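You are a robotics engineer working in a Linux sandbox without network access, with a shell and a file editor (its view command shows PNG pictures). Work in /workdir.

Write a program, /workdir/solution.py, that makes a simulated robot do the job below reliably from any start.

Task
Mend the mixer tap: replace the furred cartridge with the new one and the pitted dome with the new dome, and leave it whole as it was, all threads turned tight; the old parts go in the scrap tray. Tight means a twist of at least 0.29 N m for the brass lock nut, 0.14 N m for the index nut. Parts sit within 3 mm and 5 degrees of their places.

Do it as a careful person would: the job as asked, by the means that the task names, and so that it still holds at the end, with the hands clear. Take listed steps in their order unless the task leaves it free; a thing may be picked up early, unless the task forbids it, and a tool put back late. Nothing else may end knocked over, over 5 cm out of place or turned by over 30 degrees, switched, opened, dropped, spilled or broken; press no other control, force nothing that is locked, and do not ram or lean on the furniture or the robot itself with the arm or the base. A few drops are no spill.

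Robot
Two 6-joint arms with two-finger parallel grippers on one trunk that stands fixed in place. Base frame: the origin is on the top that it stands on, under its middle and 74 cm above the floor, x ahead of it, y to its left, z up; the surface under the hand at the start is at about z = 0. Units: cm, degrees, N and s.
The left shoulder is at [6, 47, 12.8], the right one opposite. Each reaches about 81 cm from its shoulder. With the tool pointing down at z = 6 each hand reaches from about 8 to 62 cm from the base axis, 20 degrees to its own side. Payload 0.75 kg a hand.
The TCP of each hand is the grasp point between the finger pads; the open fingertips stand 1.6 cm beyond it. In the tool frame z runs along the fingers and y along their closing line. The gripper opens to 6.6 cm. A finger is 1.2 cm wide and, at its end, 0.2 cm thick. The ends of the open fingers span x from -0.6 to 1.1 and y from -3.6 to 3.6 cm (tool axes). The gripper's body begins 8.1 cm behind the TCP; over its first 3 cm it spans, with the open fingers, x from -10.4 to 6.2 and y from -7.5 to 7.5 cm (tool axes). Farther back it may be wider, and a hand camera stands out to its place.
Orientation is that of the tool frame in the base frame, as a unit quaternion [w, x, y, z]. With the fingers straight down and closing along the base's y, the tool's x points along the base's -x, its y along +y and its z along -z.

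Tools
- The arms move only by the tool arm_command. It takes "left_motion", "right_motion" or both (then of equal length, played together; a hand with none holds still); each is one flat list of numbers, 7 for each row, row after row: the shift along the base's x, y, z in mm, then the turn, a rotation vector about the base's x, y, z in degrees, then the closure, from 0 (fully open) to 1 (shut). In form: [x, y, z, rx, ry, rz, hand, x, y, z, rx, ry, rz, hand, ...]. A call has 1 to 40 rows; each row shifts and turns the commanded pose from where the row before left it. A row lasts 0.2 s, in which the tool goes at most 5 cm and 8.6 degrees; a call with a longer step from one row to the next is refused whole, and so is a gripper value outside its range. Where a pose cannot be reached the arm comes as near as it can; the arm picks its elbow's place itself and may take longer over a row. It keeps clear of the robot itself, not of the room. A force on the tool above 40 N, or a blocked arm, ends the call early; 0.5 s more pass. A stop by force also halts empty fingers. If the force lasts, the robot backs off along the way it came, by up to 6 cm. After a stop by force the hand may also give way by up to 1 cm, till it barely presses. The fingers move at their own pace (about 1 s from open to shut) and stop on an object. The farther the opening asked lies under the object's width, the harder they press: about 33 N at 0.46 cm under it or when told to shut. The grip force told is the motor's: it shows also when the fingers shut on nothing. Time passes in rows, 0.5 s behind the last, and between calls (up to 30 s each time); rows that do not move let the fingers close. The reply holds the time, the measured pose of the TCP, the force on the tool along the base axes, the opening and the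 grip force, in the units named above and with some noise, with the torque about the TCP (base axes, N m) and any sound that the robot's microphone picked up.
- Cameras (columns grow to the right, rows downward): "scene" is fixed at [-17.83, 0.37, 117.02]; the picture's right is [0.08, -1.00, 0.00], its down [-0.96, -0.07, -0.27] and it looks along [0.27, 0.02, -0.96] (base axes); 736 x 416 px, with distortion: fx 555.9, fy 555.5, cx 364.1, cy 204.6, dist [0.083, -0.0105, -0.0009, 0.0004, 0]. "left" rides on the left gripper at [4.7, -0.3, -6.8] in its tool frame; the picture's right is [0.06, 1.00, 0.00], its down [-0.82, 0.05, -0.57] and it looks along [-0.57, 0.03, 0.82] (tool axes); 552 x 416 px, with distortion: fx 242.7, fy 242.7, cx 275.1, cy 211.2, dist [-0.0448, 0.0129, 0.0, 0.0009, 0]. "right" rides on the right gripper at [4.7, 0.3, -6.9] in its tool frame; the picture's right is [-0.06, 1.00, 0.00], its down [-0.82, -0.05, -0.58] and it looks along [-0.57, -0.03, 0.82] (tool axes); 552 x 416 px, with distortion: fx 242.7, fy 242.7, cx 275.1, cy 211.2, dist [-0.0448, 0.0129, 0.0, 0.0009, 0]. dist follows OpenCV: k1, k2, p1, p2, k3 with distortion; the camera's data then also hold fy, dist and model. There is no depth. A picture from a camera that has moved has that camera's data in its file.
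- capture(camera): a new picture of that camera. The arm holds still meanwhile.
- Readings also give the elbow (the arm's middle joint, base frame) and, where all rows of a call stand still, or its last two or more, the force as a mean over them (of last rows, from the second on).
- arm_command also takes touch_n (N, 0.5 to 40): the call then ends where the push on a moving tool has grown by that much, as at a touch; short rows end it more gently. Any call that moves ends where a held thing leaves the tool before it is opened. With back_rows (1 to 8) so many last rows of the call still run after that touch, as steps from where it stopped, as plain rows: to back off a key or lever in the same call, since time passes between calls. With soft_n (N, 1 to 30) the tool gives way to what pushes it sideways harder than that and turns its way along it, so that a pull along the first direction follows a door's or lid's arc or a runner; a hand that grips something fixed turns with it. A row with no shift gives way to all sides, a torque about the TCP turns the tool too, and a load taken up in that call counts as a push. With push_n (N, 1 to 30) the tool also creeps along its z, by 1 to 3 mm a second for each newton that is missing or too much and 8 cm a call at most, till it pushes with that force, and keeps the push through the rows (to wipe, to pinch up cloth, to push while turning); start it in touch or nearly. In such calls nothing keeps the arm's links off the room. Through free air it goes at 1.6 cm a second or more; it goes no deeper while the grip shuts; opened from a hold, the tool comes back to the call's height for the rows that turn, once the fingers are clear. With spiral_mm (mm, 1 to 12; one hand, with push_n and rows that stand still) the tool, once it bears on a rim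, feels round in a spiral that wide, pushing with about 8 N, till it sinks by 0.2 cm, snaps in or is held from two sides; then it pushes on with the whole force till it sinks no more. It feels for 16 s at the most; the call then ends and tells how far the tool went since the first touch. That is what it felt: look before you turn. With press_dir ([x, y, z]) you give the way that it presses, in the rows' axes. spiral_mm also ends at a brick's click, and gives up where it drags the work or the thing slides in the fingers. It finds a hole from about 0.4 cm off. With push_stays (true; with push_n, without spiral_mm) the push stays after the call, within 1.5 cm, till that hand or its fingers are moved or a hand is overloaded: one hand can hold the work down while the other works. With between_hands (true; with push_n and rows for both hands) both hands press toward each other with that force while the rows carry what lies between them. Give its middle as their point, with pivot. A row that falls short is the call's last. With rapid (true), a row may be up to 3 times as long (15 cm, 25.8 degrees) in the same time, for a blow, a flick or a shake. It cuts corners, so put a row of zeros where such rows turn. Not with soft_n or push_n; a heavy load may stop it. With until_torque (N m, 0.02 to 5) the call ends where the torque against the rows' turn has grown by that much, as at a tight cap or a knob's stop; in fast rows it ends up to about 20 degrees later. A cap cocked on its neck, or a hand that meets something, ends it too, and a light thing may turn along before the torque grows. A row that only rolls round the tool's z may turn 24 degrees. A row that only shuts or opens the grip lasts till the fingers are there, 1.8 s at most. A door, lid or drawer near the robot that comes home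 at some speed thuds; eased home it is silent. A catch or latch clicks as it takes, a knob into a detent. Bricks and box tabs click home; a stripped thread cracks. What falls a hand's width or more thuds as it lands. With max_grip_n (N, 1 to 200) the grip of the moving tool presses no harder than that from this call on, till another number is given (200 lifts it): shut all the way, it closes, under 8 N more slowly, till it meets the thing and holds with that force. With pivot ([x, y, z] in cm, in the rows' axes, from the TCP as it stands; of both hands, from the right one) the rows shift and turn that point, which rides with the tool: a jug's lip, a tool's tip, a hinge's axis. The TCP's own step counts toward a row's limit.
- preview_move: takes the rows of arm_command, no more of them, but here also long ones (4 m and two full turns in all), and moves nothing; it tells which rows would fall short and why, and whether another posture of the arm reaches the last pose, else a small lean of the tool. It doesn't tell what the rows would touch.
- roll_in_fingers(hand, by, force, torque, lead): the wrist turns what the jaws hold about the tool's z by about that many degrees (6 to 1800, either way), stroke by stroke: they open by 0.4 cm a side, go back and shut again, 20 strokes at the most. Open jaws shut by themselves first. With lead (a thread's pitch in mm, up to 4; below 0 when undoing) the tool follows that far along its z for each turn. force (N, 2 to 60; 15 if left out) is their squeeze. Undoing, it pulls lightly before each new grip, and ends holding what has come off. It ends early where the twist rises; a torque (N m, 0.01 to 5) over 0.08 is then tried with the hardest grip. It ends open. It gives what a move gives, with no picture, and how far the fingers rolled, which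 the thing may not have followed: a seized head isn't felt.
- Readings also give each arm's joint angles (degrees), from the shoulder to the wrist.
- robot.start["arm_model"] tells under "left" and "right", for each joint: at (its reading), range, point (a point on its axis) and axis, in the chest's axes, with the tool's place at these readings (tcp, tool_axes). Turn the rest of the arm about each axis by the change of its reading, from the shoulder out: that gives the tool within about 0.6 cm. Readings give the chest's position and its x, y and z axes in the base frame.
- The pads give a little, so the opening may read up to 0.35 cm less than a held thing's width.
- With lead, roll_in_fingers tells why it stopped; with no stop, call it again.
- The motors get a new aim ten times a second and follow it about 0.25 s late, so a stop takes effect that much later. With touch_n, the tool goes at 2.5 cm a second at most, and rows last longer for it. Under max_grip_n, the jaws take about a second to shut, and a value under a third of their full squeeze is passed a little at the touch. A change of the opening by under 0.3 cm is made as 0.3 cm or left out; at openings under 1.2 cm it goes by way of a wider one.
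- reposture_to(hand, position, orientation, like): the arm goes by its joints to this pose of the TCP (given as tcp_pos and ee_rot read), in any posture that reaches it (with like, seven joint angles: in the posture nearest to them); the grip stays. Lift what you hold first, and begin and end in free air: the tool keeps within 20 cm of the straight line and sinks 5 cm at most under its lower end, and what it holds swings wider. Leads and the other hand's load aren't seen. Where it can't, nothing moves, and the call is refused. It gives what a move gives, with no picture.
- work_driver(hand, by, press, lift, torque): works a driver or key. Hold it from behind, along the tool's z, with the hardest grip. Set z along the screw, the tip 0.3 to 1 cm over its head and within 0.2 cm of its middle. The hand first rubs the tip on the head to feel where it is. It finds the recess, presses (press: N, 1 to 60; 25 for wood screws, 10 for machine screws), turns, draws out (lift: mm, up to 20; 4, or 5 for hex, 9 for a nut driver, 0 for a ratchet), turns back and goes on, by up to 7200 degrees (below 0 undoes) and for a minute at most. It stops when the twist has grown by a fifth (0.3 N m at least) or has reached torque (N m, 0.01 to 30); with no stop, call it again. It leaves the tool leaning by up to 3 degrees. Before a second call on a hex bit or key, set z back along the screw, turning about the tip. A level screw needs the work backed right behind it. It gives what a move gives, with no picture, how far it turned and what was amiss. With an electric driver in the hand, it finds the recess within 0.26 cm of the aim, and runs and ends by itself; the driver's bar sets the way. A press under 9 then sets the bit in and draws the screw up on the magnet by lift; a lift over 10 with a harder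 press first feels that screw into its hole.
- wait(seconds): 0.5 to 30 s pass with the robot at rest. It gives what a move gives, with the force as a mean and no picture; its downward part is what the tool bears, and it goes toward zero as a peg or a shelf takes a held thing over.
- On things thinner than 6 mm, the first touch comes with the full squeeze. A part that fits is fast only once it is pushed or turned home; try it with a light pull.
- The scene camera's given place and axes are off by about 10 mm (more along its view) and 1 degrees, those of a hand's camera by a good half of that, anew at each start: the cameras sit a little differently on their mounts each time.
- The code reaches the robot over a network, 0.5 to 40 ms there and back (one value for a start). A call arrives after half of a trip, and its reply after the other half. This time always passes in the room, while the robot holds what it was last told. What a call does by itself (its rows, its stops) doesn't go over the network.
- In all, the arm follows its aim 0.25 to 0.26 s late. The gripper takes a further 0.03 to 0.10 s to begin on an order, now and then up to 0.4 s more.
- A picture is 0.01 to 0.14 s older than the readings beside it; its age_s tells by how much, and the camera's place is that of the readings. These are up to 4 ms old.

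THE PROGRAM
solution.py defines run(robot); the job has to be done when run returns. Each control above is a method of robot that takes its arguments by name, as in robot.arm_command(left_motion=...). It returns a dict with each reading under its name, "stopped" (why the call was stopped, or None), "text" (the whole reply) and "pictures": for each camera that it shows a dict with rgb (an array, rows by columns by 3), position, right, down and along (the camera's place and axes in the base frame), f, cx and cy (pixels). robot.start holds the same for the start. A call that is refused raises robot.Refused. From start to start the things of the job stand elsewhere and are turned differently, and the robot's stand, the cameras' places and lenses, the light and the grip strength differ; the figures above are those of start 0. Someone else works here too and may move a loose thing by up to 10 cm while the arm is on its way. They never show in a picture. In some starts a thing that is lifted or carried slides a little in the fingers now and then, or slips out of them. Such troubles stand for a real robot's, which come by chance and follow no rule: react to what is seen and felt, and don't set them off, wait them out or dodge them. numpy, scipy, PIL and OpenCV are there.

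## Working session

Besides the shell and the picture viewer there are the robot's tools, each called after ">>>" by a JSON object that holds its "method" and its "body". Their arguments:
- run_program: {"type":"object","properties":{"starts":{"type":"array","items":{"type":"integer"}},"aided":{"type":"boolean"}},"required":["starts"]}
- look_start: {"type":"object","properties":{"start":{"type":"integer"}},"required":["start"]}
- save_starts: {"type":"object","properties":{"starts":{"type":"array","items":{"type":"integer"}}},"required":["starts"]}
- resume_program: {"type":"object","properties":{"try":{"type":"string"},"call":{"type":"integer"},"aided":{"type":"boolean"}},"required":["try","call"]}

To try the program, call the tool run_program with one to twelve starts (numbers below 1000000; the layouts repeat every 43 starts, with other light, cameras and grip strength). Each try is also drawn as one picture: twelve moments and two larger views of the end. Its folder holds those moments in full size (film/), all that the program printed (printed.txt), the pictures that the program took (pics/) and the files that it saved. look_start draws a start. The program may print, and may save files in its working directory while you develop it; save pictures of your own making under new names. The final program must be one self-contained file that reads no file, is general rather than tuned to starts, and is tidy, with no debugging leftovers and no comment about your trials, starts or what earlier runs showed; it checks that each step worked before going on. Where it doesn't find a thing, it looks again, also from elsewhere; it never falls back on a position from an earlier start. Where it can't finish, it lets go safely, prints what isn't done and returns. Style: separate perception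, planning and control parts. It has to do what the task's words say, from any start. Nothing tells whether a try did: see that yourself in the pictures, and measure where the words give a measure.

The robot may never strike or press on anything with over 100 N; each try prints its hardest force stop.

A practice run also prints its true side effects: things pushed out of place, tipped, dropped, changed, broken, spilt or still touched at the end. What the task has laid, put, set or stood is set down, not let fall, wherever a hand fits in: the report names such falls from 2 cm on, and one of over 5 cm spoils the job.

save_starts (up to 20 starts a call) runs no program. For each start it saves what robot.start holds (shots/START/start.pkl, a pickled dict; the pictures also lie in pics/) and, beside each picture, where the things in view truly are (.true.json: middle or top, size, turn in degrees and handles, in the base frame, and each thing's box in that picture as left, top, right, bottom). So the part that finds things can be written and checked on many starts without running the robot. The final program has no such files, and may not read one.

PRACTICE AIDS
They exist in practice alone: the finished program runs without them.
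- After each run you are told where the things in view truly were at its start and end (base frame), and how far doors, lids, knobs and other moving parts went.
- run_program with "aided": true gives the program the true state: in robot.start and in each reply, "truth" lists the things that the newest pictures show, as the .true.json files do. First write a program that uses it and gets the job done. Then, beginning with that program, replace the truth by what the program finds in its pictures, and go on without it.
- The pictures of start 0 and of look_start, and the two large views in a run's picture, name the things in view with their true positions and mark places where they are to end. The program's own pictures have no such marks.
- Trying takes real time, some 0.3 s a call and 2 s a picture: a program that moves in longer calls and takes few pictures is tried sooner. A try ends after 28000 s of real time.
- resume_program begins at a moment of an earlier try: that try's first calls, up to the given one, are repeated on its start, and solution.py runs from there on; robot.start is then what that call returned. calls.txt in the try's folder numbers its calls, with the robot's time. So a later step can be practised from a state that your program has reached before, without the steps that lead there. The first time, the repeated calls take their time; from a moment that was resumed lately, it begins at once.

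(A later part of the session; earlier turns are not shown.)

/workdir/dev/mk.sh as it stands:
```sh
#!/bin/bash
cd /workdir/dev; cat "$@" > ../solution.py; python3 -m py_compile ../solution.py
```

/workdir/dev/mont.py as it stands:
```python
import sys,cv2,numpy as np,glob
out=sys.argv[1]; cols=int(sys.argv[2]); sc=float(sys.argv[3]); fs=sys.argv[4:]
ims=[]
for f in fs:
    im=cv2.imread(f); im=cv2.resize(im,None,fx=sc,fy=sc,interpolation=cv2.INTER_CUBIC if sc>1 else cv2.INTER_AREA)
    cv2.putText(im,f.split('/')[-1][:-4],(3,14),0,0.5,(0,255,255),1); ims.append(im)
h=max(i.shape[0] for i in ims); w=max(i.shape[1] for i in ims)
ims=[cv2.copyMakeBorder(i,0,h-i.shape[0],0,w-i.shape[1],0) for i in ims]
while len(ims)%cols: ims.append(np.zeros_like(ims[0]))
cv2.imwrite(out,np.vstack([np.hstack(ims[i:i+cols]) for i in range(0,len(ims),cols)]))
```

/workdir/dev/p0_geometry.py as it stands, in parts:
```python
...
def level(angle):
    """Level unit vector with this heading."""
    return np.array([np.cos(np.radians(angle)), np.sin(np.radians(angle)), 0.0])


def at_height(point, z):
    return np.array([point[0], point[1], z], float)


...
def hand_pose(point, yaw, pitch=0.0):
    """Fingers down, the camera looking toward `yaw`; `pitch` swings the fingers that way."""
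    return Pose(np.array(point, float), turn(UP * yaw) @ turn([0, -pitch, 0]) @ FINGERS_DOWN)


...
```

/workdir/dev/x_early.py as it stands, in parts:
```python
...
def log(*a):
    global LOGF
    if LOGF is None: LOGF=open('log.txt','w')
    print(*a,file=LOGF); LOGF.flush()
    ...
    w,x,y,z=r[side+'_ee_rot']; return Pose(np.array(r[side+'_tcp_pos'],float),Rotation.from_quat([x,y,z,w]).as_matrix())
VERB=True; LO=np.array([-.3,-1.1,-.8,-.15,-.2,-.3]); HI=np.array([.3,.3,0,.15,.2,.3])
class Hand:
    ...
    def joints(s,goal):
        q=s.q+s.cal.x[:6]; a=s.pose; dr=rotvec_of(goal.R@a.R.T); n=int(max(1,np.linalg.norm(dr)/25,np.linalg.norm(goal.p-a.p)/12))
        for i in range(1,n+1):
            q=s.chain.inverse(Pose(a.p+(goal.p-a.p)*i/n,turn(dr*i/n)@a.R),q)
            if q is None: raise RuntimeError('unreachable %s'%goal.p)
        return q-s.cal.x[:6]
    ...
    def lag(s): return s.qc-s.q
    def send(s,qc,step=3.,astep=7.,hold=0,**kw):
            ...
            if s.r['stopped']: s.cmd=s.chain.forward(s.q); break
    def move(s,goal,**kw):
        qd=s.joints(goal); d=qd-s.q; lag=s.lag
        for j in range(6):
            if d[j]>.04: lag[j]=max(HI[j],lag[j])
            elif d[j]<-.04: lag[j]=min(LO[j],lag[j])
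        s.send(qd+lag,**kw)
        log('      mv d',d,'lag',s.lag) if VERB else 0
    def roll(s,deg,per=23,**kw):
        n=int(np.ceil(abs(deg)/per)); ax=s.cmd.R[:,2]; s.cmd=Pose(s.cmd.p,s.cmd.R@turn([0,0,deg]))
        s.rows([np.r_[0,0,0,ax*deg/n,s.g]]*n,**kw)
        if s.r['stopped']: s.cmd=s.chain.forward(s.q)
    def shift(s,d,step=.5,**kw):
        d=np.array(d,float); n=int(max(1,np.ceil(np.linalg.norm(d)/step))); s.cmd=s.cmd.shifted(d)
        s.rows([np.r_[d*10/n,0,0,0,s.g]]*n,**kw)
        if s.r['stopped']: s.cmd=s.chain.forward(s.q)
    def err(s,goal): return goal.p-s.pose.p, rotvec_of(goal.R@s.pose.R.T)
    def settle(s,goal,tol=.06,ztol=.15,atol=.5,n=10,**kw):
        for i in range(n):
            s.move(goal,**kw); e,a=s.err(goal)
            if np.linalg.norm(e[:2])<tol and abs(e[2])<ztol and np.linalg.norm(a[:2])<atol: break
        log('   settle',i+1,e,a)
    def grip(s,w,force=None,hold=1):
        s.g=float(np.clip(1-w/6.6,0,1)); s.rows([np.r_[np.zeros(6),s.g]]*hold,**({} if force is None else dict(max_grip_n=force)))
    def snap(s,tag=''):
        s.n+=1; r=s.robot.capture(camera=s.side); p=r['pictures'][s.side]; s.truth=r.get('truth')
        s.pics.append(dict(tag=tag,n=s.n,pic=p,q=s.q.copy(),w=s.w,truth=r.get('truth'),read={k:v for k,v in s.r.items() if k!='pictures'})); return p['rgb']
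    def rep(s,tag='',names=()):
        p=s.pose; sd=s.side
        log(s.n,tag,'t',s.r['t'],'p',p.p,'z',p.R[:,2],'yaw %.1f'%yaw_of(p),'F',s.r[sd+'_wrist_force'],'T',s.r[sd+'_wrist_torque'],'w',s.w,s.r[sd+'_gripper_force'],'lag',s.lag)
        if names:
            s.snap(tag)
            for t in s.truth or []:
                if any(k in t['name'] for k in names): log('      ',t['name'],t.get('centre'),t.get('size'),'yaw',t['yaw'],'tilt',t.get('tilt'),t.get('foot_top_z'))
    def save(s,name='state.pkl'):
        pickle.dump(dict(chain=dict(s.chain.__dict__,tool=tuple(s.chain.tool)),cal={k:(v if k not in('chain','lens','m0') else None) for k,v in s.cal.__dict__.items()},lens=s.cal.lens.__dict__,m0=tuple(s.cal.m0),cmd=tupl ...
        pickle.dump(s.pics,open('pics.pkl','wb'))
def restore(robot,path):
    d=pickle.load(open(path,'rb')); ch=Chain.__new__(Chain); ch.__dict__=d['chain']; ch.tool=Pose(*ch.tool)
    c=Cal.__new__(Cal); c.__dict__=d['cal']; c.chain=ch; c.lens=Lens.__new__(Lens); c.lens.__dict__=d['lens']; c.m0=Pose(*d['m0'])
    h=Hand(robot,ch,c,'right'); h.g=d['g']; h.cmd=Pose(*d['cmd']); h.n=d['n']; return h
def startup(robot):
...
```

```bash
cd /workdir; cat $(ls -d runs/* | tail -1)/log.txt | sed 's/\(w .*\) lag .*/\1/' | grep -v gripped
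```

```text
mount [ 0.42  0.51 -0.7  -0.11  0.24  0.5 ]
1 abs t 1.9 p [ 14.94 -18.33  30.8 ] z [-0. -0. -1.] yaw 72.2 F [0.8, 1.9, 2.7] T [-0.08, 0.06, -0.07] w 6.59 0.1
      mv d [ 0.11 11.85 -6.14 -0.   -5.96 -0.56] lag [-0.04 -0.71 -0.41 -0.11 -0.63 -0.47]
      mv d [ -0.34 -13.19  24.65  -0.1  -24.51   0.09] lag [-0.55 -1.34  0.23  0.17 -0.36 -0.33]
      mv d [ -0.25   8.   -19.25   0.32  23.51  -0.63] lag [-0.66 -0.35 -1.04  0.16  0.14 -0.71]
      mv d [ -0.11   7.06  -7.9   -0.04  -0.12 -50.38] lag [-0.28 -0.61 -0.75 -0.11 -0.26 -0.31]
      mv d [  0.36   9.65 -12.56  -0.25   2.22 -49.62] lag [ 0.47 -0.25 -1.22 -0.21  0.14 -0.42]
      mv d [ 0.16 -0.51 -0.49 -0.    0.05 99.89] lag [ 0.19 -1.7  -0.84 -0.16 -0.08  0.46]
      mv d [-0.26 -0.64  0.45  0.04 -0.38 60.18] lag [-0.3  -1.67  0.08 -0.08 -0.1   0.2 ]
      mv d [ 0.01 -4.47  6.6   0.04 -1.94 49.75] lag [-0.3  -1.52  0.19 -0.01 -0.21  0.44]
      mv d [   0.01   -1.65    0.71   -0.2     1.31 -109.86] lag [-0.17 -1.48  0.02  0.   -0.24 -0.45]
cal [ 0.44  0.14  0.06 -4.5  -0.63  4.55  0.42  0.48 -0.69 -0.18  0.41  0.53  1.04 -0.57 -0.86] n [3, 3, 3, 4, 2, 3, 3, 3] res 0.19262884317595308 1.3127869995678907
      mv d [ -1.86   5.33  -4.17   4.64  -1.74 114.06] lag [-0.35 -0.37 -0.66 -0.07 -0.22  0.57]
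      mv d [-0.03 -0.61  0.06 -0.26  0.37  0.29] lag [-0.43 -1.84  0.3   0.08 -0.34  0.11]
      mv d [-0.08 -0.74  0.3   0.23 -0.54 -0.46] lag [-0.48 -2.    0.65  0.29 -0.92 -0.74]
      mv d [-0.05 -0.16  0.35  0.13 -0.57 -0.44] lag [-0.5  -2.01  0.82  0.12 -0.85 -0.64]
      mv d [-0.02 -0.01  0.16 -0.16  0.07  0.1 ] lag [-0.5  -1.94  0.65 -0.12 -0.38  0.01]
      mv d [-0.    0.07 -0.17  0.03 -0.58 -0.29] lag [-0.47 -0.32 -0.8   0.12 -0.24 -0.55]
      mv d [ 0.03 -0.62 -0.    0.24  0.14 -0.25] lag [-0.43 -1.8  -0.03  0.19 -0.56 -0.49]
      mv d [ 0.04 -0.7   0.77  0.03 -0.76  0.06] lag [ 0.38 -1.75  0.31  0.02 -0.3   0.39]
      mv d [ 0.08  0.05  0.31 -0.16  0.26  0.09] lag [ 0.21 -0.4   0.23 -0.11 -0.2   0.24]
      mv d [-0.16 -0.7  -0.08  0.03 -0.4  -0.15] lag [-0.43 -1.62 -0.89  0.02 -0.38 -0.42]
   settle 10 [ 0.05 -0.03  0.44] [ 0.78 -0.12  0.01]
29 hover t 35.0 p [20.   -5.54 23.56] z [-0.   -0.01 -1.  ] yaw -47.2 F [0.1, 0.2, -2.8] T [-0.02, 0.06, -0.07] w 3.6 0.1
      mv d [-0.13 -0.99  5.02  0.13 -4.81 -0.12] lag [-0.38 -1.9   0.58  0.18 -0.56 -0.36]
      mv d [ 0.05 -0.28  0.59  0.03 -0.18  0.05] lag [ 0.35 -1.8   0.54  0.12 -0.31  0.27]
      mv d [ 0.05  0.11 -0.05 -0.06  0.26 -0.03] lag [ 0.29 -0.42 -0.34 -0.12 -0.63  0.02]
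      mv d [-0.06 -0.72  0.46  0.03 -0.83 -0.25] lag [-0.39 -1.73  0.46  0.02 -0.74 -0.59]
      mv d [-0.09 -0.63  0.46  0.13 -0.11 -0.29] lag [-0.43 -1.82  0.57 -0.01 -0.83 -0.31]
      mv d [-0.04 -0.09  0.11 -0.16 -0.09  0.27] lag [-0.48 -1.56  0.11 -0.01 -0.52  0.26]
      mv d [-0.05  0.26 -0.45  0.14  0.31 -0.04] lag [-0.48  0.09 -1.12  0.18  0.15  0.17]
      mv d [ 0.   -0.2  -0.32  0.03 -0.05 -0.09] lag [-0.39 -1.56 -0.73  0.02 -0.21 -0.3 ]
      mv d [ 0.09 -0.46  0.39 -0.16 -0.01  0.  ] lag [ 0.41 -1.97  0.52 -0.11 -0.51 -0.18]
      mv d [ 0.11 -0.41  0.52  0.04 -0.3   0.12] lag [ 0.27 -1.68  0.49  0.02 -0.45  0.17]
   settle 10 [ 0.06  0.01 -0.2 ] [-0.26  0.23  0.  ]
39 at nut t 43.0 p [19.98 -5.59 21.9 ] z [ 0.  0. -1.] yaw -47.2 F [3.7, 9.7, 3.7] T [-0.06, 0.1, 0.1] w 3.6 0.0
       index nut [19.0, -5.0, 20.5] [2.4, 2.4, 1.6] yaw -150.0 tilt 0 [19.7, 21.3]
SAVED 40
42 rolled t 47.1 p [20.04 -5.59 21.95] z [ 0.01  0.01 -1.  ] yaw -168.4 F [2.8, 6.7, 2.3] T [0.0, 0.05, -0.1] w 2.27 22.9
       index nut [19.0, -5.0, 20.6] [2.4, 2.4, 1.6] yaw 87.0 tilt 0 [19.8, 21.4]
45 back t 50.8 p [19.84 -5.72 21.89] z [ 0.  0. -1.] yaw -46.7 F [1.3, 1.3, -0.7] T [0.07, -0.03, 0.1] w 3.38 0.1
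47 rolled t 55.2 p [20.01 -5.58 21.91] z [ 0.01  0.01 -1.  ] yaw -168.1 F [4.0, 7.7, 3.1] T [-0.02, 0.03, -0.1] w 2.3 9.9
       index nut [19.0, -5.0, 20.6] [2.4, 2.4, 1.6] yaw -35.0 tilt 0 [19.8, 21.4]
50 back t 58.9 p [19.87 -5.77 21.79] z [ 0. -0. -1.] yaw -46.5 F [2.8, 4.3, 0.1] T [-0.05, 0.06, 0.08] w 3.42 0.1
   settle 3 [-0.15 -0.06 -0.19] [-0.39  0.17  0.1 ]
55 rolled t 65.4 p [20.06 -5.56 21.97] z [ 0.01  0.   -1.  ] yaw -168.4 F [2.0, 4.1, 2.5] T [-0.1, 0.04, -0.12] w 2.3 10.5
       index nut [19.0, -5.0, 20.7] [2.4, 2.4, 1.6] yaw -156.0 tilt 0 [19.9, 21.5]
58 back t 69.1 p [19.97 -5.45 21.99] z [ 0.    0.01 -1.  ] yaw -46.7 F [2.3, 4.7, 1.3] T [0.12, -0.03, 0.07] w 3.42 0.0
   settle 3 [-0.19 -0.17 -0.01] [-0.23  0.01 -0.12]
63 rolled t 75.7 p [19.98 -5.59 21.85] z [-0.  0. -1.] yaw -167.3 F [-1.6, 0.6, 0.0] T [0.07, 0.06, -0.09] w 2.34 9.6
       index nut [19.0, -5.0, 20.8] [2.4, 2.4, 1.6] yaw 84.0 tilt 0 [20.0, 21.6]
66 back t 79.4 p [20.36 -5.62 21.86] z [ 0.01  0.01 -1.  ] yaw -46.2 F [2.5, 4.6, 0.7] T [-0.05, 0.0, 0.05] w 3.42 0.1
   settle 3 [-0.05 -0.19 -0.09] [-0.52  0.42  0.09]
71 rolled t 86.1 p [20.12 -5.56 22.  ] z [ 0.    0.01 -1.  ] yaw -167.4 F [0.8, 5.4, 0.0] T [-0.07, 0.03, -0.14] w 2.3 10.6
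       index nut [19.0, -5.0, 20.8] [2.4, 2.4, 1.6] yaw -36.0 tilt 0 [20.0, 21.6]
SAVED 72
74 back t 89.7 p [20.15 -5.61 22.03] z [ 0.01  0.01 -1.  ] yaw -46.2 F [1.8, 5.7, 1.0] T [0.07, 0.03, 0.08] w 3.42 0.1
   settle 2 [-0.02 -0.06  0.02] [ 0.34 -0.18 -0.02]
78 rolled t 95.5 p [20.05 -5.57 22.06] z [ 0.   -0.01 -1.  ] yaw -167.3 F [-0.2, 0.3, -0.1] T [-0.05, 0.07, -0.14] w 2.34 9.8
       index nut [19.0, -5.0, 20.9] [2.4, 2.4, 1.6] yaw -156.0 tilt 0 [20.1, 21.7]
SAVED 79
81 back t 99.2 p [20.   -5.47 22.1 ] z [ 0.   -0.01 -1.  ] yaw -46.1 F [1.1, 1.8, -2.2] T [0.09, -0.02, 0.06] w 3.42 0.0
   settle 2 [-0.02  0.02  0.05] [0.06 0.23 0.11]
85 rolled t 105.0 p [19.92 -5.6  21.97] z [-0.  0. -1.] yaw -167.5 F [0.9, 7.1, 1.2] T [0.07, 0.05, -0.12] w 2.3 9.8
       index nut [19.0, -5.0, 20.9] [2.4, 2.4, 1.6] yaw 85.0 tilt 0 [20.1, 21.7]
SAVED 86
88 back t 108.7 p [20.11 -5.74 21.97] z [ 0. -0. -1.] yaw -46.3 F [1.9, 7.6, 1.3] T [-0.04, 0.06, 0.09] w 3.42 0.0
   settle 3 [-0.03 -0.04  0.03] [0.08 0.01 0.09]
93 rolled t 115.4 p [20.02 -5.58 22.01] z [-0. -0. -1.] yaw -167.5 F [0.0, 3.6, 0.9] T [0.12, 0.02, -0.08] w 2.3 10.0
       index nut [19.0, -5.0, 20.9] [2.4, 2.4, 1.6] yaw -33.0 tilt 0 [20.1, 21.7]
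SAVED 94
96 back t 119.0 p [20.1  -5.69 22.02] z [ 0.   -0.01 -1.  ] yaw -46.1 F [-0.3, 1.7, -0.8] T [0.08, -0.06, 0.06] w 3.42 0.0
   settle 1 [ 0.04 -0.05 -0.  ] [0.02 0.13 0.3 ]
99 rolled t 124.0 p [20.12 -5.51 22.35] z [ 0.  0. -1.] yaw -168.9 F [0.7, -0.7, 0.0] T [-0.07, 0.09, -0.08] w 2.3 9.5
       index nut [18.9, -5.0, 21.1] [2.4, 2.4, 1.6] yaw -155.0 tilt 1 [20.2, 21.9]
SAVED 100
SAVED 100
```

```bash
cd /workdir/dev; python3 - <<'E'
s=open('x_early.py').read()
a=s.index("    def move(s,goal"); b=s.index("    def roll(s,deg")
s=s[:a]+'''    def move(s,goal,learn=True,**kw):
        qd=s.joints(goal); d=qd-s.q; lag=s.lag; q0=s.q.copy()
        for j in range(6):
            if d[j]>.06: lag[j]=max(HI[j],lag[j]) if d[j]<1.5 else HI[j]
            elif d[j]<-.06: lag[j]=min(LO[j],lag[j]) if d[j]>-1.5 else LO[j]
            else: qd[j]=s.q[j]
        s.send(qd+lag,**kw); lag=s.lag; m=s.q-q0
        if learn and not s.r['stopped']:
          for j in range(6):
            if abs(m[j])>.12 and m[j]*d[j]>0:
                E,O=(HI,LO) if m[j]>0 else (LO,HI); c=np.clip(lag[j]-E[j],-.8,.8)*(.5 if abs(m[j])<4 else .8); E[j]+=c
                if abs(m[j])>4 and j in(1,2): O[j]+=c*.7
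        log('      mv d',d,'lag',s.lag) if VERB else 0
'''+s[b:]
s=s.replace("VERB=True; LO=np.array([-.3,-1.1,-.8,-.15,-.2,-.3]); HI=np.array([.3,.3,0,.15,.2,.3])","VERB=False; LO=np.array([-.4,-1.7,-.85,-.12,-.45,-.45]); HI=np.array([.3,-.35,.4,.12,.05,.3])")
s=s.replace("cmd=tuple(s.cmd),g=s.g","cmd=tuple(s.cmd),g=s.g,LO=LO,HI=HI").replace("h.n=d['n']; return h","h.n=d['n']; LO[:]=d.get('LO',LO); HI[:]=d.get('HI',HI); return h")
s+='''
def H(p,z,yaw,pitch=0): return hand_pose(at_height(p,z),yaw,pitch)
def lower(h,p,z0,z1,yaw,tag='',st=.25):
    for z in np.arange(z0,z1-1e-6,-st):
        h.move(H(p,z,yaw),learn=False); log('     ',tag,'z %.2f'%z,'err',h.err(H(p,z,yaw))[0],'F',h.r['right_wrist_force'],'lag',h.lag)
'''
open('x_early.py','w').write(s)
E
cat > x_run.py <<'E'
def run(robot):
    h=restore(robot,'/workdir/runs/010_start0/state100.pkl')
    tap=h.cal.tap().p; rad=73
    h.shift([0,0,2.5]); h.rep('lifted',['index'])
    h.move(H(tap,25,rad),astep=8); h.rep('turned',['index'])
    A=np.array([28,-24,0]); h.move(H(A,24,50)); h.move(H(A,6,50)); h.settle(H(A,3.2,50)); h.rep('low',['index'])
    lower(h,A,2.8,1.3,50); h.rep('down',['index']); h.grip(4); h.move(H(A,5,50)); h.rep('let go',['index'])
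    h.move(H(A,25,50)); h.grip(6.6); h.settle(H(tap,24.5,120)); h.rep('over lever',['lever','cart']); h.save()
    h.move(H(tap-level(rad)*9,25,rad)); h.move(H(tap-level(rad)*8,18,rad,35)); h.snap('side'); h.move(H(tap-level(rad)*9,25,rad)); h.move(H(tap,24.5,120))
    h.settle(H(tap,19.3,120),step=1); h.rep('at lever',['lever'])
    h.grip(0,20); h.rep('gripped',['lever']); h.save()
    for i in range(10): h.shift([0,0,.5]); h.rep('pull',['lever'] if i%3==2 else [])
    h.save()
E
./mk.sh p0_geometry.py x_early.py x_run.py
cat > /workdir/dev/L <<'E'
#!/bin/bash
d=$(ls -d /workdir/runs/* | tail -1); echo $d; cat $d/log.txt | sed 's/\(w .*\) lag .*/\1/'
E
chmod +x L
```

```text
(no output)
```

>>> {"method": "resume_program", "body": {"try": "runs/010_start0", "call": 100, "aided": true}}

```text
start 0: the program ran to its end; ended at 176 s after 60 calls; force stops 0; side effects: mixer lever is still touched; picture: runs/011_start0/film.png
truly, at the start (base frame, cm): new cartridge middle [7.4, -9.0, 5.0], turned -125.0 degrees; new dome middle [33.2, -14.1, 2.2], turned -94.0 degrees; tap lever middle [17.3, -2.0, 19.0], turned -150.0 degrees; index nut middle [19.0, -5.0, 20.5], turned -150.0 degrees; pitted dome middle [19.0, -5.0, 15.1], turned -150.0 degrees; mixer scrap top [26.5, -38.0, 0.4], turned -91.0 degrees; tap leaflet middle [41.9, 30.2, 13.3], turned -86.0 degrees; scrap tray middle [26.5, -38.0, 1.3], turned -91.0 degrees; large float middle [0.0, -29.0, 1.3], turned -79.0 degrees
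truly, at the end (base frame, cm): new cartridge middle [7.4, -9.0, 5.0], turned -125.0 degrees; tap lever middle [17.3, -1.9, 23.2], turned -151.0 degrees; index nut middle [27.6, -23.1, 0.8], turned 66.0 degrees; furred cartridge middle [19.0, -5.0, 15.6], turned -150.0 degrees; pitted dome middle [19.0, -5.0, 15.1], turned -150.0 degrees; tap leaflet middle [41.9, 30.2, 13.3], turned -86.0 degrees; large float middle [0.0, -29.0, 1.3], turned -79.0 degrees; scrap tray middle [26.5, -38.0, 1.3], turned -91.0 degrees
```

```bash
cd /workdir; dev/L;  python3 dev/mont.py view/b.png 4 0.85 $(ls $(ls -d runs/* | tail -1)/pics/*_right.png | tail -12)
```

```text
/workdir/runs/011_start0
   TEXT ['taken']
101 lifted t 125.5 p [19.99 -5.49 25.33] z [ 0.01  0.02 -1.  ] yaw -168.4 F [-3.1, -8.9, -5.1] T [0.08, -0.09, -0.03] w 2.3 10.2
       index nut [18.8, -4.9, 24.0] [2.4, 2.4, 1.6] yaw -155.0 tilt 2 [23.2, 24.9]
103 turned t 129.2 p [19.87 -5.49 25.09] z [-0.01 -0.01 -1.  ] yaw 73.2 F [-2.5, -6.8, -2.3] T [-0.09, 0.08, 0.13] w 2.3 9.7
       index nut [18.9, -4.8, 23.8] [2.4, 2.4, 1.6] yaw 87.0 tilt 1 [23.0, 24.7]
   settle 7 [ 0.03 -0.04  0.13] [-0.32  0.08  0.09]
113 low t 138.1 p [ 27.97 -23.96   3.07] z [ 0.    0.01 -1.  ] yaw 49.9 F [5.7, 4.4, -1.4] T [-0.03, 0.1, -0.03] w 2.3 9.8
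       index nut [27.5, -23.1, 1.8] [2.4, 2.4, 1.6] yaw 63.0 tilt 1 [1.0, 2.7]
       z 2.80 err [ 0.09 -0.05  0.12] F [0.8, -0.5, 1.5] lag [ 0.05 -0.06  0.11 -0.08 -0.39  0.14]
       z 2.55 err [-0.    0.09  0.12] F [-1.2, -1.6, 0.3] lag [-0.67 -0.22  0.16  0.21 -0.86 -0.35]
       z 2.30 err [-0.11 -0.03 -0.1 ] F [0.9, 1.9, 2.3] lag [-0.45 -0.24  0.52  0.01 -1.01 -0.45]
       z 2.05 err [ 0.04  0.1  -0.  ] F [1.0, -0.1, 5.7] lag [ 0.35  0.32  0.15 -0.2  -0.71  0.34]
       z 1.80 err [-0.01  0.04 -0.11] F [-4.4, -5.4, 9.4] lag [ 0.33  0.44 -0.49 -0.01 -1.03 -0.13]
       z 1.55 err [-0.14 -0.12 -0.12] F [2.6, 0.1, 9.3] lag [ 0.34  0.63  0.34  0.25 -0.67 -0.65]
       z 1.30 err [-0.13 -0.13 -0.33] F [1.3, -1.8, 15.9] lag [ 0.31  1.11  0.49  0.35 -0.71 -0.28]
121 down t 143.3 p [ 28.13 -23.87   1.63] z [ 0.01  0.01 -1.  ] yaw 50.5 F [1.3, -1.8, 15.9] T [-0.07, 0.19, 0.07] w 2.27 10.1
       index nut [27.6, -23.1, 0.8] [2.4, 2.4, 1.6] yaw 65.0 tilt 0 [0.0, 1.6]
124 let go t 145.2 p [ 27.38 -23.45   4.86] z [-0.01  0.01 -1.  ] yaw 50.5 F [0.9, -1.3, -3.7] T [0.04, -0.02, 0.06] w 4.0 0.0
       index nut [27.6, -23.1, 0.8] [2.4, 2.4, 1.6] yaw 66.0 tilt 0 [0.0, 1.6]
   settle 1 [-0.   -0.01  0.11] [ 0.33 -0.05 -0.02]
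128 over lever t 151.0 p [20.04 -5.56 24.39] z [-0.   -0.01 -1.  ] yaw -240.0 F [-3.5, -8.5, -4.7] T [0.06, -0.08, -0.11] w 6.59 0.1
       new cartridge [7.4, -9.0, 5.0] [3.5, 3.5, 10.0] yaw -125.0 tilt 0 [0.0, 10.0]
       tap lever [17.3, -2.0, 19.0] [4.4, 11.2, 3.3] yaw -150.0 tilt 0 [17.3, 20.7]
       furred cartridge [19.0, -5.0, 15.6] [3.5, 3.5, 10.0] yaw -150.0 tilt 0 [10.6, 20.6]
SAVED 129
   settle 10 [0.17 0.05 0.03] [ 0.2  -0.43 -0.24]
144 at lever t 166.6 p [19.88 -5.62 19.27] z [-0.01 -0.   -1.  ] yaw -239.8 F [-2.2, -6.8, -3.4] T [0.06, -0.1, 0.0] w 6.59 0.1
       tap lever [17.3, -2.0, 19.0] [4.4, 11.2, 3.3] yaw -150.0 tilt 0 [17.3, 20.7]
146 gripped t 168.3 p [20.02 -5.54 19.27] z [-0. -0. -1.] yaw -239.9 F [-1.6, -5.2, -0.2] T [0.22, -0.1, 0.08] w 4.36 19.4
       tap lever [17.3, -2.0, 19.0] [4.4, 11.2, 3.3] yaw -150.0 tilt 0 [17.3, 20.7]
SAVED 147
148 pull t 169.1 p [20.02 -5.54 19.28] z [-0.   -0.01 -1.  ] yaw -239.9 F [-2.2, -5.6, -7.0] T [0.36, -0.14, 0.11] w 4.36 18.8
149 pull t 169.8 p [20.02 -5.52 19.31] z [-0.01 -0.02 -1.  ] yaw -239.9 F [-2.7, -7.7, -12.6] T [0.31, -0.1, 0.17] w 4.36 19.5
150 pull t 170.5 p [20.03 -5.51 19.31] z [-0.01 -0.03 -1.  ] yaw -239.9 F [-1.7, -7.2, -16.5] T [0.35, -0.03, 0.21] w 4.36 19.4
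       tap lever [17.3, -2.0, 19.0] [4.4, 11.2, 3.3] yaw -150.0 tilt 0 [17.3, 20.7]
   TEXT ['heard: pop']
152 pull t 171.2 p [20.08 -5.49 20.07] z [-0.01 -0.03 -1.  ] yaw -240.2 F [-0.9, -2.3, -5.1] T [0.1, -0.07, 0.12] w 4.36 18.9
153 pull t 171.9 p [20.07 -5.46 20.77] z [-0.01 -0.03 -1.  ] yaw -240.3 F [-1.1, -2.7, -5.2] T [0.04, -0.04, 0.02] w 4.36 19.1
154 pull t 172.6 p [20.08 -5.42 21.35] z [-0.01 -0.02 -1.  ] yaw -240.4 F [-0.8, -1.7, -6.0] T [0.04, -0.06, 0.04] w 4.36 19.4
       tap lever [17.4, -1.9, 20.8] [4.4, 11.2, 3.3] yaw -150.0 tilt 1 [19.1, 22.5]
156 pull t 173.4 p [20.09 -5.45 21.91] z [-0.01 -0.02 -1.  ] yaw -240.4 F [-0.1, -3.5, -5.0] T [0.05, -0.09, 0.05] w 4.36 19.0
157 pull t 174.1 p [20.07 -5.43 22.48] z [-0.01 -0.02 -1.  ] yaw -240.5 F [-1.1, -3.3, -5.5] T [0.07, -0.04, 0.06] w 4.36 18.9
158 pull t 174.8 p [20.08 -5.47 23.08] z [-0.01 -0.02 -1.  ] yaw -240.6 F [-1.0, -3.7, -5.3] T [0.06, -0.09, 0.09] w 4.36 18.9
       tap lever [17.3, -1.9, 22.5] [4.4, 11.2, 3.3] yaw -150.0 tilt 1 [20.8, 24.2]
160 pull t 175.5 p [20.05 -5.46 23.78] z [-0.01 -0.02 -1.  ] yaw -240.7 F [-0.4, -5.7, -5.9] T [0.08, -0.06, 0.08] w 4.36 19.5
SAVED 160
```

View /workdir/view/b.png

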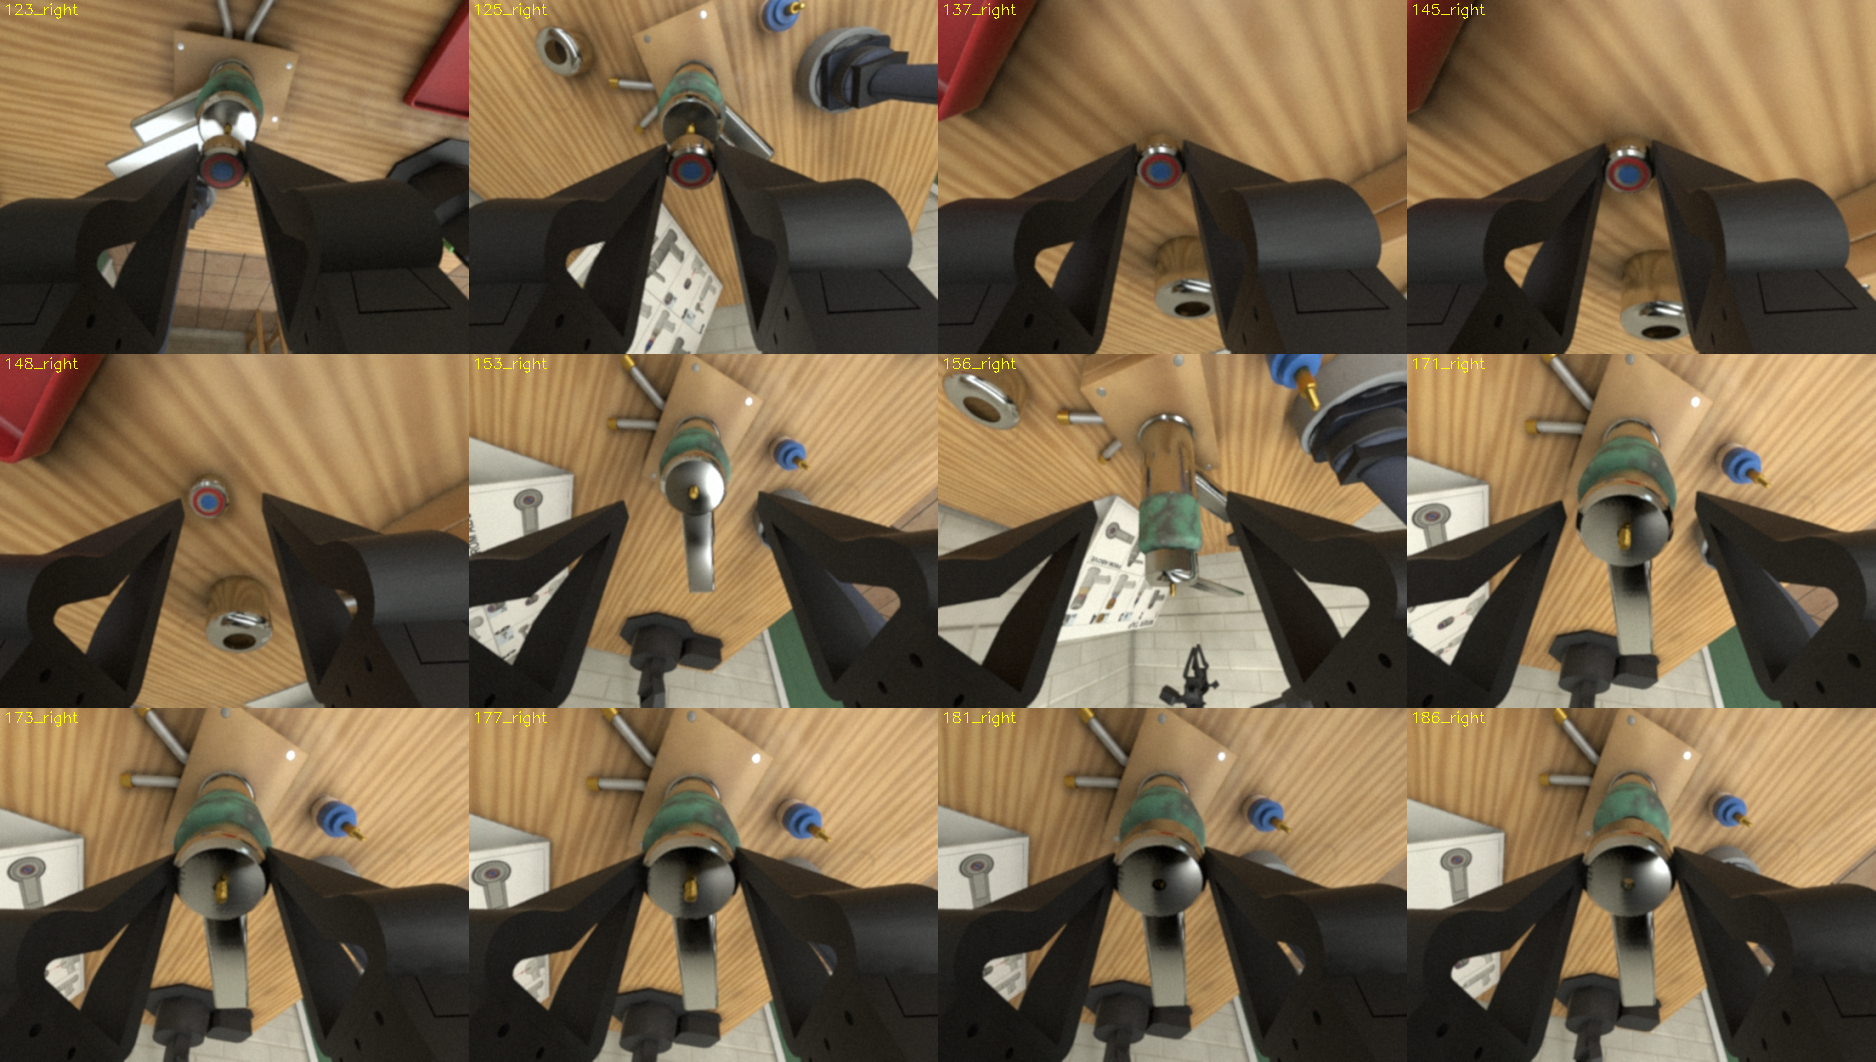

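```bash
cd /workdir/dev; cat > x_run.py <<'E'
def look(h,tap,rad,z=18,names=()):
    h.move(H(tap-level(rad)*9,25,rad)); h.move(H(tap-level(rad)*8,z,rad,30)); h.rep('side',names); h.move(H(tap-level(rad)*9,25,rad))
def run(robot):
    h=restore(robot,'/workdir/runs/011_start0/state160.pkl')
    tap=h.cal.tap().p; rad=73
    h.move(H(tap,25.5,120)); h.rep('up',['lever'])
    A=np.array([42,-25,0]); h.move(H(A,24,90)); h.move(H(A,6,90)); h.settle(H(A,3.2,90),n=3); h.rep('low',['lever'])
    h.move(H(A,2.2,90)); h.move(H(A,1.7,90)); h.rep('down',['lever']); h.grip(6.6); h.move(H(A,6,90)); h.rep('let go',['lever'])
    h.move(H(A,25,90)); h.settle(H(tap,24.5,rad),n=3); h.rep('over dome',['pitted','lock'])
    look(h,tap,rad,16,['lock'])
    h.move(H(tap,24.5,rad)); h.settle(H(tap,19.5,rad),step=1,n=4); h.snap(); h.settle(H(tap,16.0,rad),step=1,n=4); h.rep('at dome',['pitted'])
    h.grip(0,20); h.rep('gripped',['pitted']); h.save()
    for i in range(6): h.shift([0,0,.5]); h.rep('pull',['pitted'] if i%3==2 else [])
    h.save()
E
./mk.sh p0_geometry.py x_early.py x_run.py
cat > M <<'E'
#!/bin/bash
cd /workdir; python3 dev/mont.py view/b.png ${2:-4} ${3:-0.85} $(ls $(ls -d runs/* | tail -1)/pics/*_right.png | tail -${1:-8})
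E
chmod +x M
```

```text
(no output)
```

>>> {"method": "resume_program", "body": {"try": "runs/011_start0", "call": 160, "aided": true}}

```text
start 0: the program ran to its end; ended at 213 s after 44 calls; force stops 0; side effects: mixer pitted is still touched; picture: runs/012_start0/film.png
truly, at the start (base frame, cm): new cartridge middle [7.4, -9.0, 5.0], turned -125.0 degrees; new dome middle [33.2, -14.1, 2.2], turned -94.0 degrees; tap lever middle [17.3, -2.0, 19.0], turned -150.0 degrees; index nut middle [19.0, -5.0, 20.5], turned -150.0 degrees; pitted dome middle [19.0, -5.0, 15.1], turned -150.0 degrees; mixer scrap top [26.5, -38.0, 0.4], turned -91.0 degrees; tap leaflet middle [41.9, 30.2, 13.3], turned -86.0 degrees; scrap tray middle [26.5, -38.0, 1.3], turned -91.0 degrees; large float middle [0.0, -29.0, 1.3], turned -79.0 degrees
truly, at the end (base frame, cm): new cartridge middle [7.4, -9.0, 5.0], turned -125.0 degrees; new dome middle [33.2, -14.1, 2.2], turned -94.0 degrees; brass lock nut middle [19.0, -5.0, 14.6], turned -150.0 degrees; tap lever middle [36.7, -20.1, 1.7], turned 149.0 degrees; index nut middle [27.6, -23.1, 0.8], turned 66.0 degrees; furred cartridge middle [19.0, -5.0, 15.6], turned -150.0 degrees; pitted dome middle [19.1, -5.0, 18.0], turned -150.0 degrees; tap leaflet middle [41.9, 30.2, 13.3], turned -86.0 degrees; large float middle [0.0, -29.0, 1.3], turned -79.0 degrees; scrap tray middle [26.5, -38.0, 1.3], turned -91.0 degrees
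```

```bash
cd /workdir; dev/L; dev/M 11; tail -3 $(ls -d runs/* | tail -1)/calls.txt
```

```text
/workdir/runs/012_start0
161 up t 176.2 p [19.94 -5.48 25.18] z [-0.01 -0.   -1.  ] yaw -239.9 F [1.2, -0.1, -4.1] T [0.05, -0.05, -0.08] w 4.36 18.5
       tap lever [17.2, -2.0, 24.7] [4.4, 11.2, 3.3] yaw -150.0 tilt 1 [22.9, 26.4]
   STOPPED stopped in row 1 (right hand): the held thing left the tool; the commanded pose is now the measured one
   TEXT ['stopped in row 1 (right hand): the held thing left the tool; the commanded pose is now the measured one']
   settle 3 [-0.13 -0.1  -0.12] [-0.33  0.46 -0.04]
167 low t 183.1 p [ 42.13 -24.9    3.32] z [ 0.01  0.01 -1.  ] yaw -270.0 F [0.0, 0.0, 3.9] T [0.12, -0.1, 0.05] w 0.0 22.3
       tap lever [39.4, -20.2, 1.7] [4.4, 11.2, 3.3] yaw 177.0 tilt 0 [0.0, 3.3]
170 down t 184.5 p [ 42.58 -24.97   2.33] z [ 0.02  0.01 -1.  ] yaw 89.5 F [7.1, 1.8, 16.4] T [-0.05, 0.05, 0.08] w 0.0 21.9
       tap lever [39.4, -20.2, 1.7] [4.4, 11.2, 3.3] yaw 177.0 tilt 0 [0.0, 3.3]
173 let go t 187.2 p [ 41.99 -24.53   6.31] z [ 0.01  0.01 -1.  ] yaw -269.9 F [-0.4, -0.8, -3.8] T [0.03, -0.04, -0.06] w 6.55 0.1
       tap lever [36.7, -20.1, 1.7] [4.4, 11.2, 3.3] yaw 149.0 tilt 0 [0.0, 3.3]
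   settle 3 [-0.05 -0.49 -0.87] [-1.95  0.75 -0.02]
178 over dome t 193.8 p [20.1  -5.08 25.37] z [ 0.01  0.03 -1.  ] yaw 73.0 F [1.9, 9.2, 3.3] T [-0.1, 0.0, -0.12] w 6.55 0.1
       brass lock nut [19.0, -5.0, 14.6] [4.8, 4.8, 3.3] yaw -150.0 tilt 0 [13.0, 16.3]
       pitted dome [19.0, -5.0, 15.1] [5.5, 5.5, 4.4] yaw -150.0 tilt 0 [12.9, 17.3]
181 side t 196.7 p [ 17.79 -13.89  15.99] z [ 0.16  0.47 -0.87] yaw 72.3 F [1.8, 6.3, 1.2] T [-0.04, -0.07, 0.07] w 6.55 0.0
   settle 4 [0.07 0.03 0.  ] [ 0.48 -0.17 -0.04]
   settle 4 [-0.05  0.04  0.07] [-0.18 -0.26 -0.  ]
193 at dome t 207.7 p [20.09 -5.61 15.93] z [-0.  0. -1.] yaw 73.0 F [-0.6, 1.6, -2.4] T [-0.1, 0.02, 0.05] w 6.55 0.1
       pitted dome [19.0, -5.0, 15.1] [5.5, 5.5, 4.4] yaw -150.0 tilt 0 [12.9, 17.3]
195 gripped t 208.8 p [20.12 -5.62 16.25] z [-0.  0. -1.] yaw 72.9 F [-0.4, -3.7, -0.3] T [0.05, 0.0, 0.09] w 5.36 18.7
       pitted dome [19.1, -5.1, 15.3] [5.5, 5.5, 4.4] yaw -150.0 tilt 0 [13.1, 17.5]
SAVED 196
197 pull t 209.5 p [20.12 -5.64 16.47] z [-0.  0. -1.] yaw 72.8 F [-1.4, -0.3, -4.3] T [0.15, -0.06, 0.09] w 5.36 18.6
198 pull t 210.2 p [20.15 -5.59 17.12] z [-0.  0. -1.] yaw 72.6 F [-0.5, -1.8, -4.0] T [0.14, -0.02, 0.06] w 5.36 19.3
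199 pull t 211.0 p [20.14 -5.62 17.53] z [-0. -0. -1.] yaw 72.6 F [-1.5, -0.6, -4.2] T [0.12, 0.02, 0.09] w 5.36 19.1
       pitted dome [19.1, -5.1, 16.6] [5.5, 5.5, 4.4] yaw -150.0 tilt 1 [14.3, 18.8]
201 pull t 211.7 p [20.15 -5.58 17.94] z [-0.  0. -1.] yaw 72.6 F [-0.8, -0.9, -3.9] T [0.11, -0.02, 0.06] w 5.36 18.7
202 pull t 212.4 p [20.14 -5.57 18.46] z [-0. -0. -1.] yaw 72.5 F [-0.9, -1.9, -3.7] T [0.08, 0.0, 0.08] w 5.36 19.2
203 pull t 213.1 p [20.16 -5.52 18.96] z [-0.  0. -1.] yaw 72.5 F [-0.2, -1.6, -4.3] T [0.07, 0.01, 0.09] w 5.36 19.0
       pitted dome [19.1, -5.0, 18.0] [5.5, 5.5, 4.4] yaw -150.0 tilt 1 [15.8, 20.2]
SAVED 204
202 212.4 s arm_command
203 213.1 s arm_command
204 213.1 s capture
```

View /workdir/view/b.png

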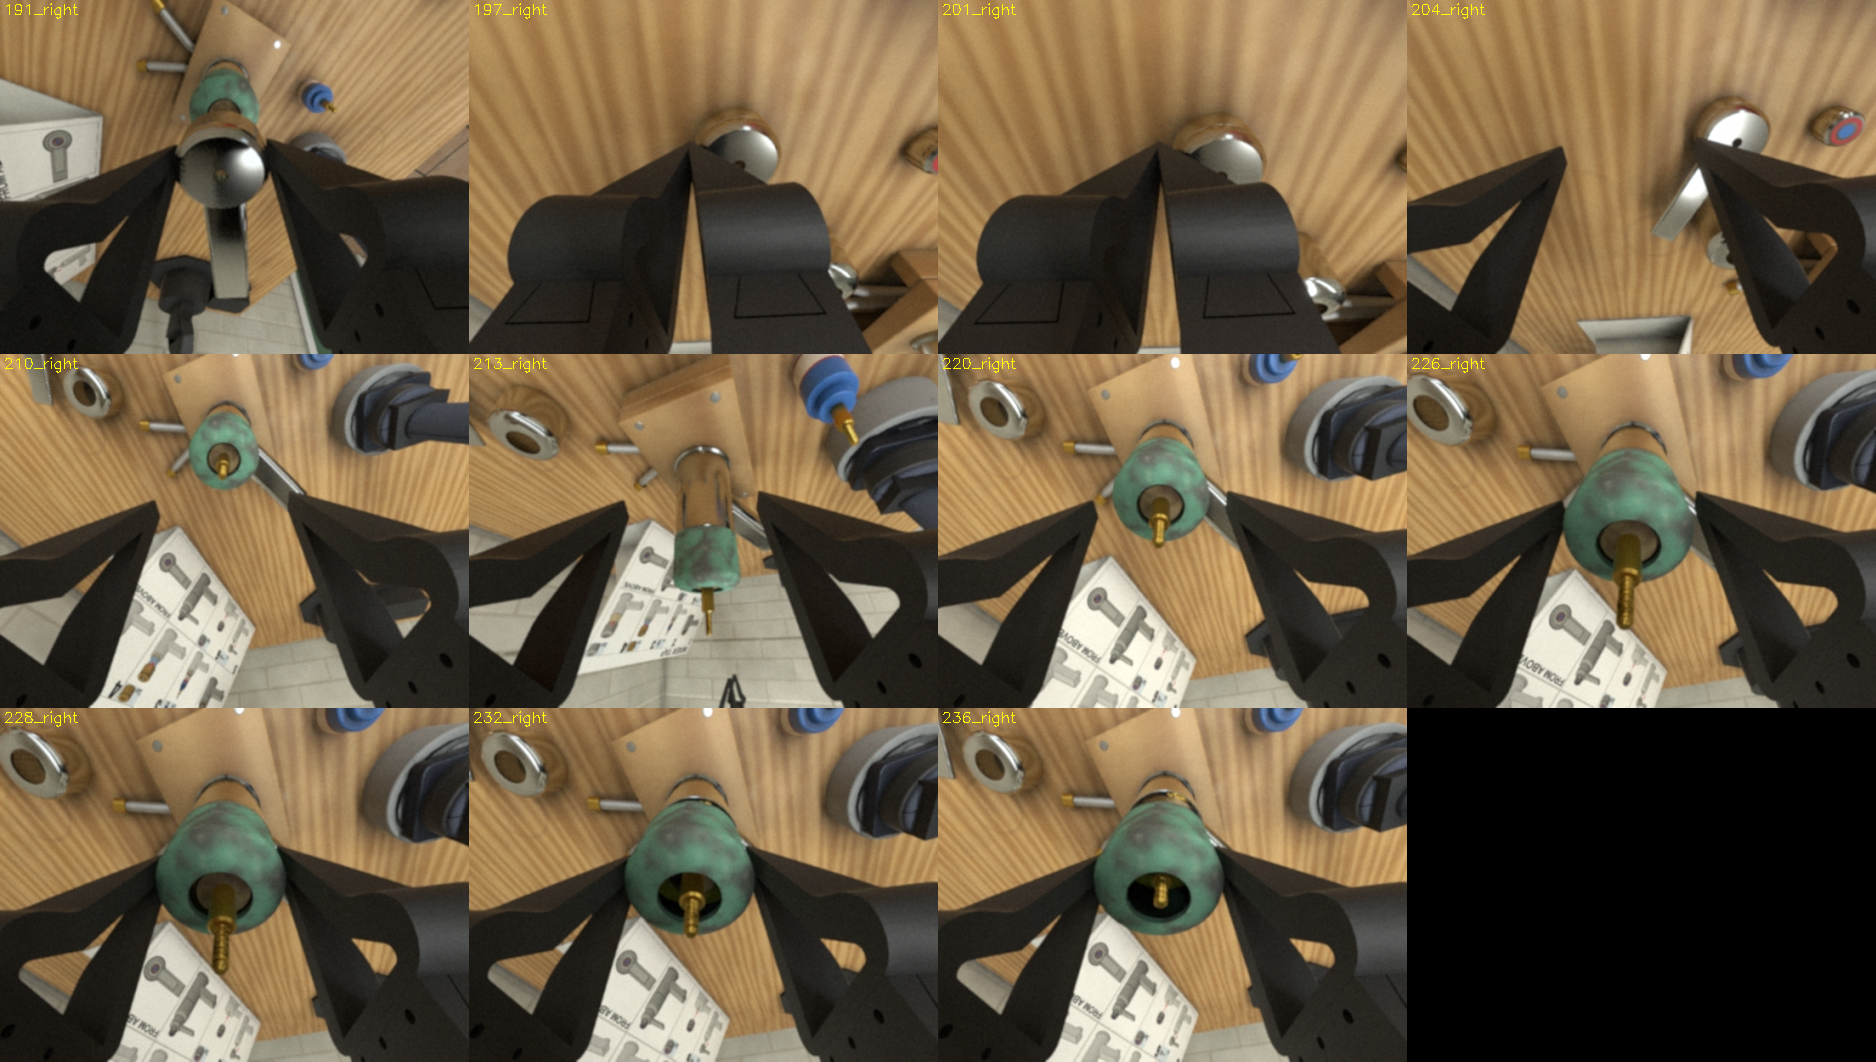

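```bash
cd /workdir; sed -n 160,170p runs/012_start0/calls.txt; ls runs/012_start0/film; cat runs/012_start0/printed.txt | head
```

```text
160 175.5 s arm_command
161 176.2 s arm_command
162 176.2 s capture
163 178.8 s arm_command
164 180.7 s arm_command
165 181.6 s arm_command
166 182.3 s arm_command
167 183.1 s arm_command
168 183.1 s capture
169 183.8 s arm_command
170 184.5 s arm_command
00_124s.png
01_131s.png
02_138s.png
03_147s.png
04_156s.png
05_165s.png
06_165s.png
07_174s.png
08_184s.png
09_194s.png
10_205s.png
11_213s.png
```

```bash
cd /workdir/dev; cat > x_run.py <<'E'
def look(h,tap,rad,z=18,names=()):
    h.move(H(tap-level(rad)*9,25,rad)); h.move(H(tap-level(rad)*8,z,rad,30)); h.rep('side',names); h.move(H(tap-level(rad)*9,25,rad))
def run(robot):
    h=restore(robot,'/workdir/runs/012_start0/state204.pkl')
    tap=h.cal.tap().p; rad=73
    h.move(H(tap,21,rad),step=1); h.move(H(tap,25,rad),step=1); h.rep('up',['pitted'])
    A=np.array([29.5,-38.5,0]); h.move(H(A,24,30)); h.move(H(A,7,30)); h.settle(H(A,4.5,30),n=2); h.rep('low',['pitted'])
    h.move(H(A,3.3,30)); h.rep('down',['pitted']); h.grip(6.6); h.move(H(A,9,30),step=1); h.rep('let go',['pitted'])
    h.move(H(A,25,30)); h.settle(H(tap,24.5,rad),n=3); h.rep('over nut',['lock'])
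    look(h,tap,rad,16,['lock'])
    h.move(H(tap,24.5,rad)); h.settle(H(tap,19.5,rad),step=1,n=4); h.snap(); h.settle(H(tap,15.5,rad-120),step=1,n=4); h.rep('at nut',['lock'])
    h.grip(0,30); h.rep('gripped',['lock']); h.save()
    for i in range(8): h.roll(-3 if i<4 else -8); h.rep('r',['lock'] if i%2 else [])
    h.roll(-196); h.rep('r',['lock'])
    for k in range(6):
        h.grip(6); h.roll(240); h.settle(H(tap,15.5+.1*k,rad-120),tol=.1,n=3)
        h.grip(0,12); h.roll(-240); h.rep('rolled',['lock']); h.save()
E
./mk.sh p0_geometry.py x_early.py x_run.py
```

```text
(no output)
```

>>> {"method": "resume_program", "body": {"try": "runs/012_start0", "call": 204, "aided": true}}

```text
start 0: the program ran to its end; ended at 333 s after 97 calls; force stops 6, the hardest at 61 N; side effects: none; picture: runs/013_start0/film.png
truly, at the start (base frame, cm): new cartridge middle [7.4, -9.0, 5.0], turned -125.0 degrees; new dome middle [33.2, -14.1, 2.2], turned -94.0 degrees; tap lever middle [17.3, -2.0, 19.0], turned -150.0 degrees; index nut middle [19.0, -5.0, 20.5], turned -150.0 degrees; pitted dome middle [19.0, -5.0, 15.1], turned -150.0 degrees; mixer scrap top [26.5, -38.0, 0.4], turned -91.0 degrees; tap leaflet middle [41.9, 30.2, 13.3], turned -86.0 degrees; scrap tray middle [26.5, -38.0, 1.3], turned -91.0 degrees; large float middle [0.0, -29.0, 1.3], turned -79.0 degrees
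truly, at the end (base frame, cm): new cartridge middle [7.4, -9.0, 5.0], turned -125.0 degrees; new dome middle [33.2, -14.1, 2.2], turned -94.0 degrees; brass lock nut middle [19.0, -5.0, 14.9], turned 83.0 degrees; tap lever middle [41.4, -20.6, 1.7], turned 180.0 degrees; index nut middle [27.6, -23.1, 0.8], turned 66.0 degrees; furred cartridge middle [18.9, -5.0, 15.7], turned -150.0 degrees; tap leaflet middle [41.9, 30.2, 13.3], turned -86.0 degrees; large float middle [0.0, -29.0, 1.3], turned -79.0 degrees; scrap tray middle [26.5, -38.0, 1.3], turned -91.0 degrees
```

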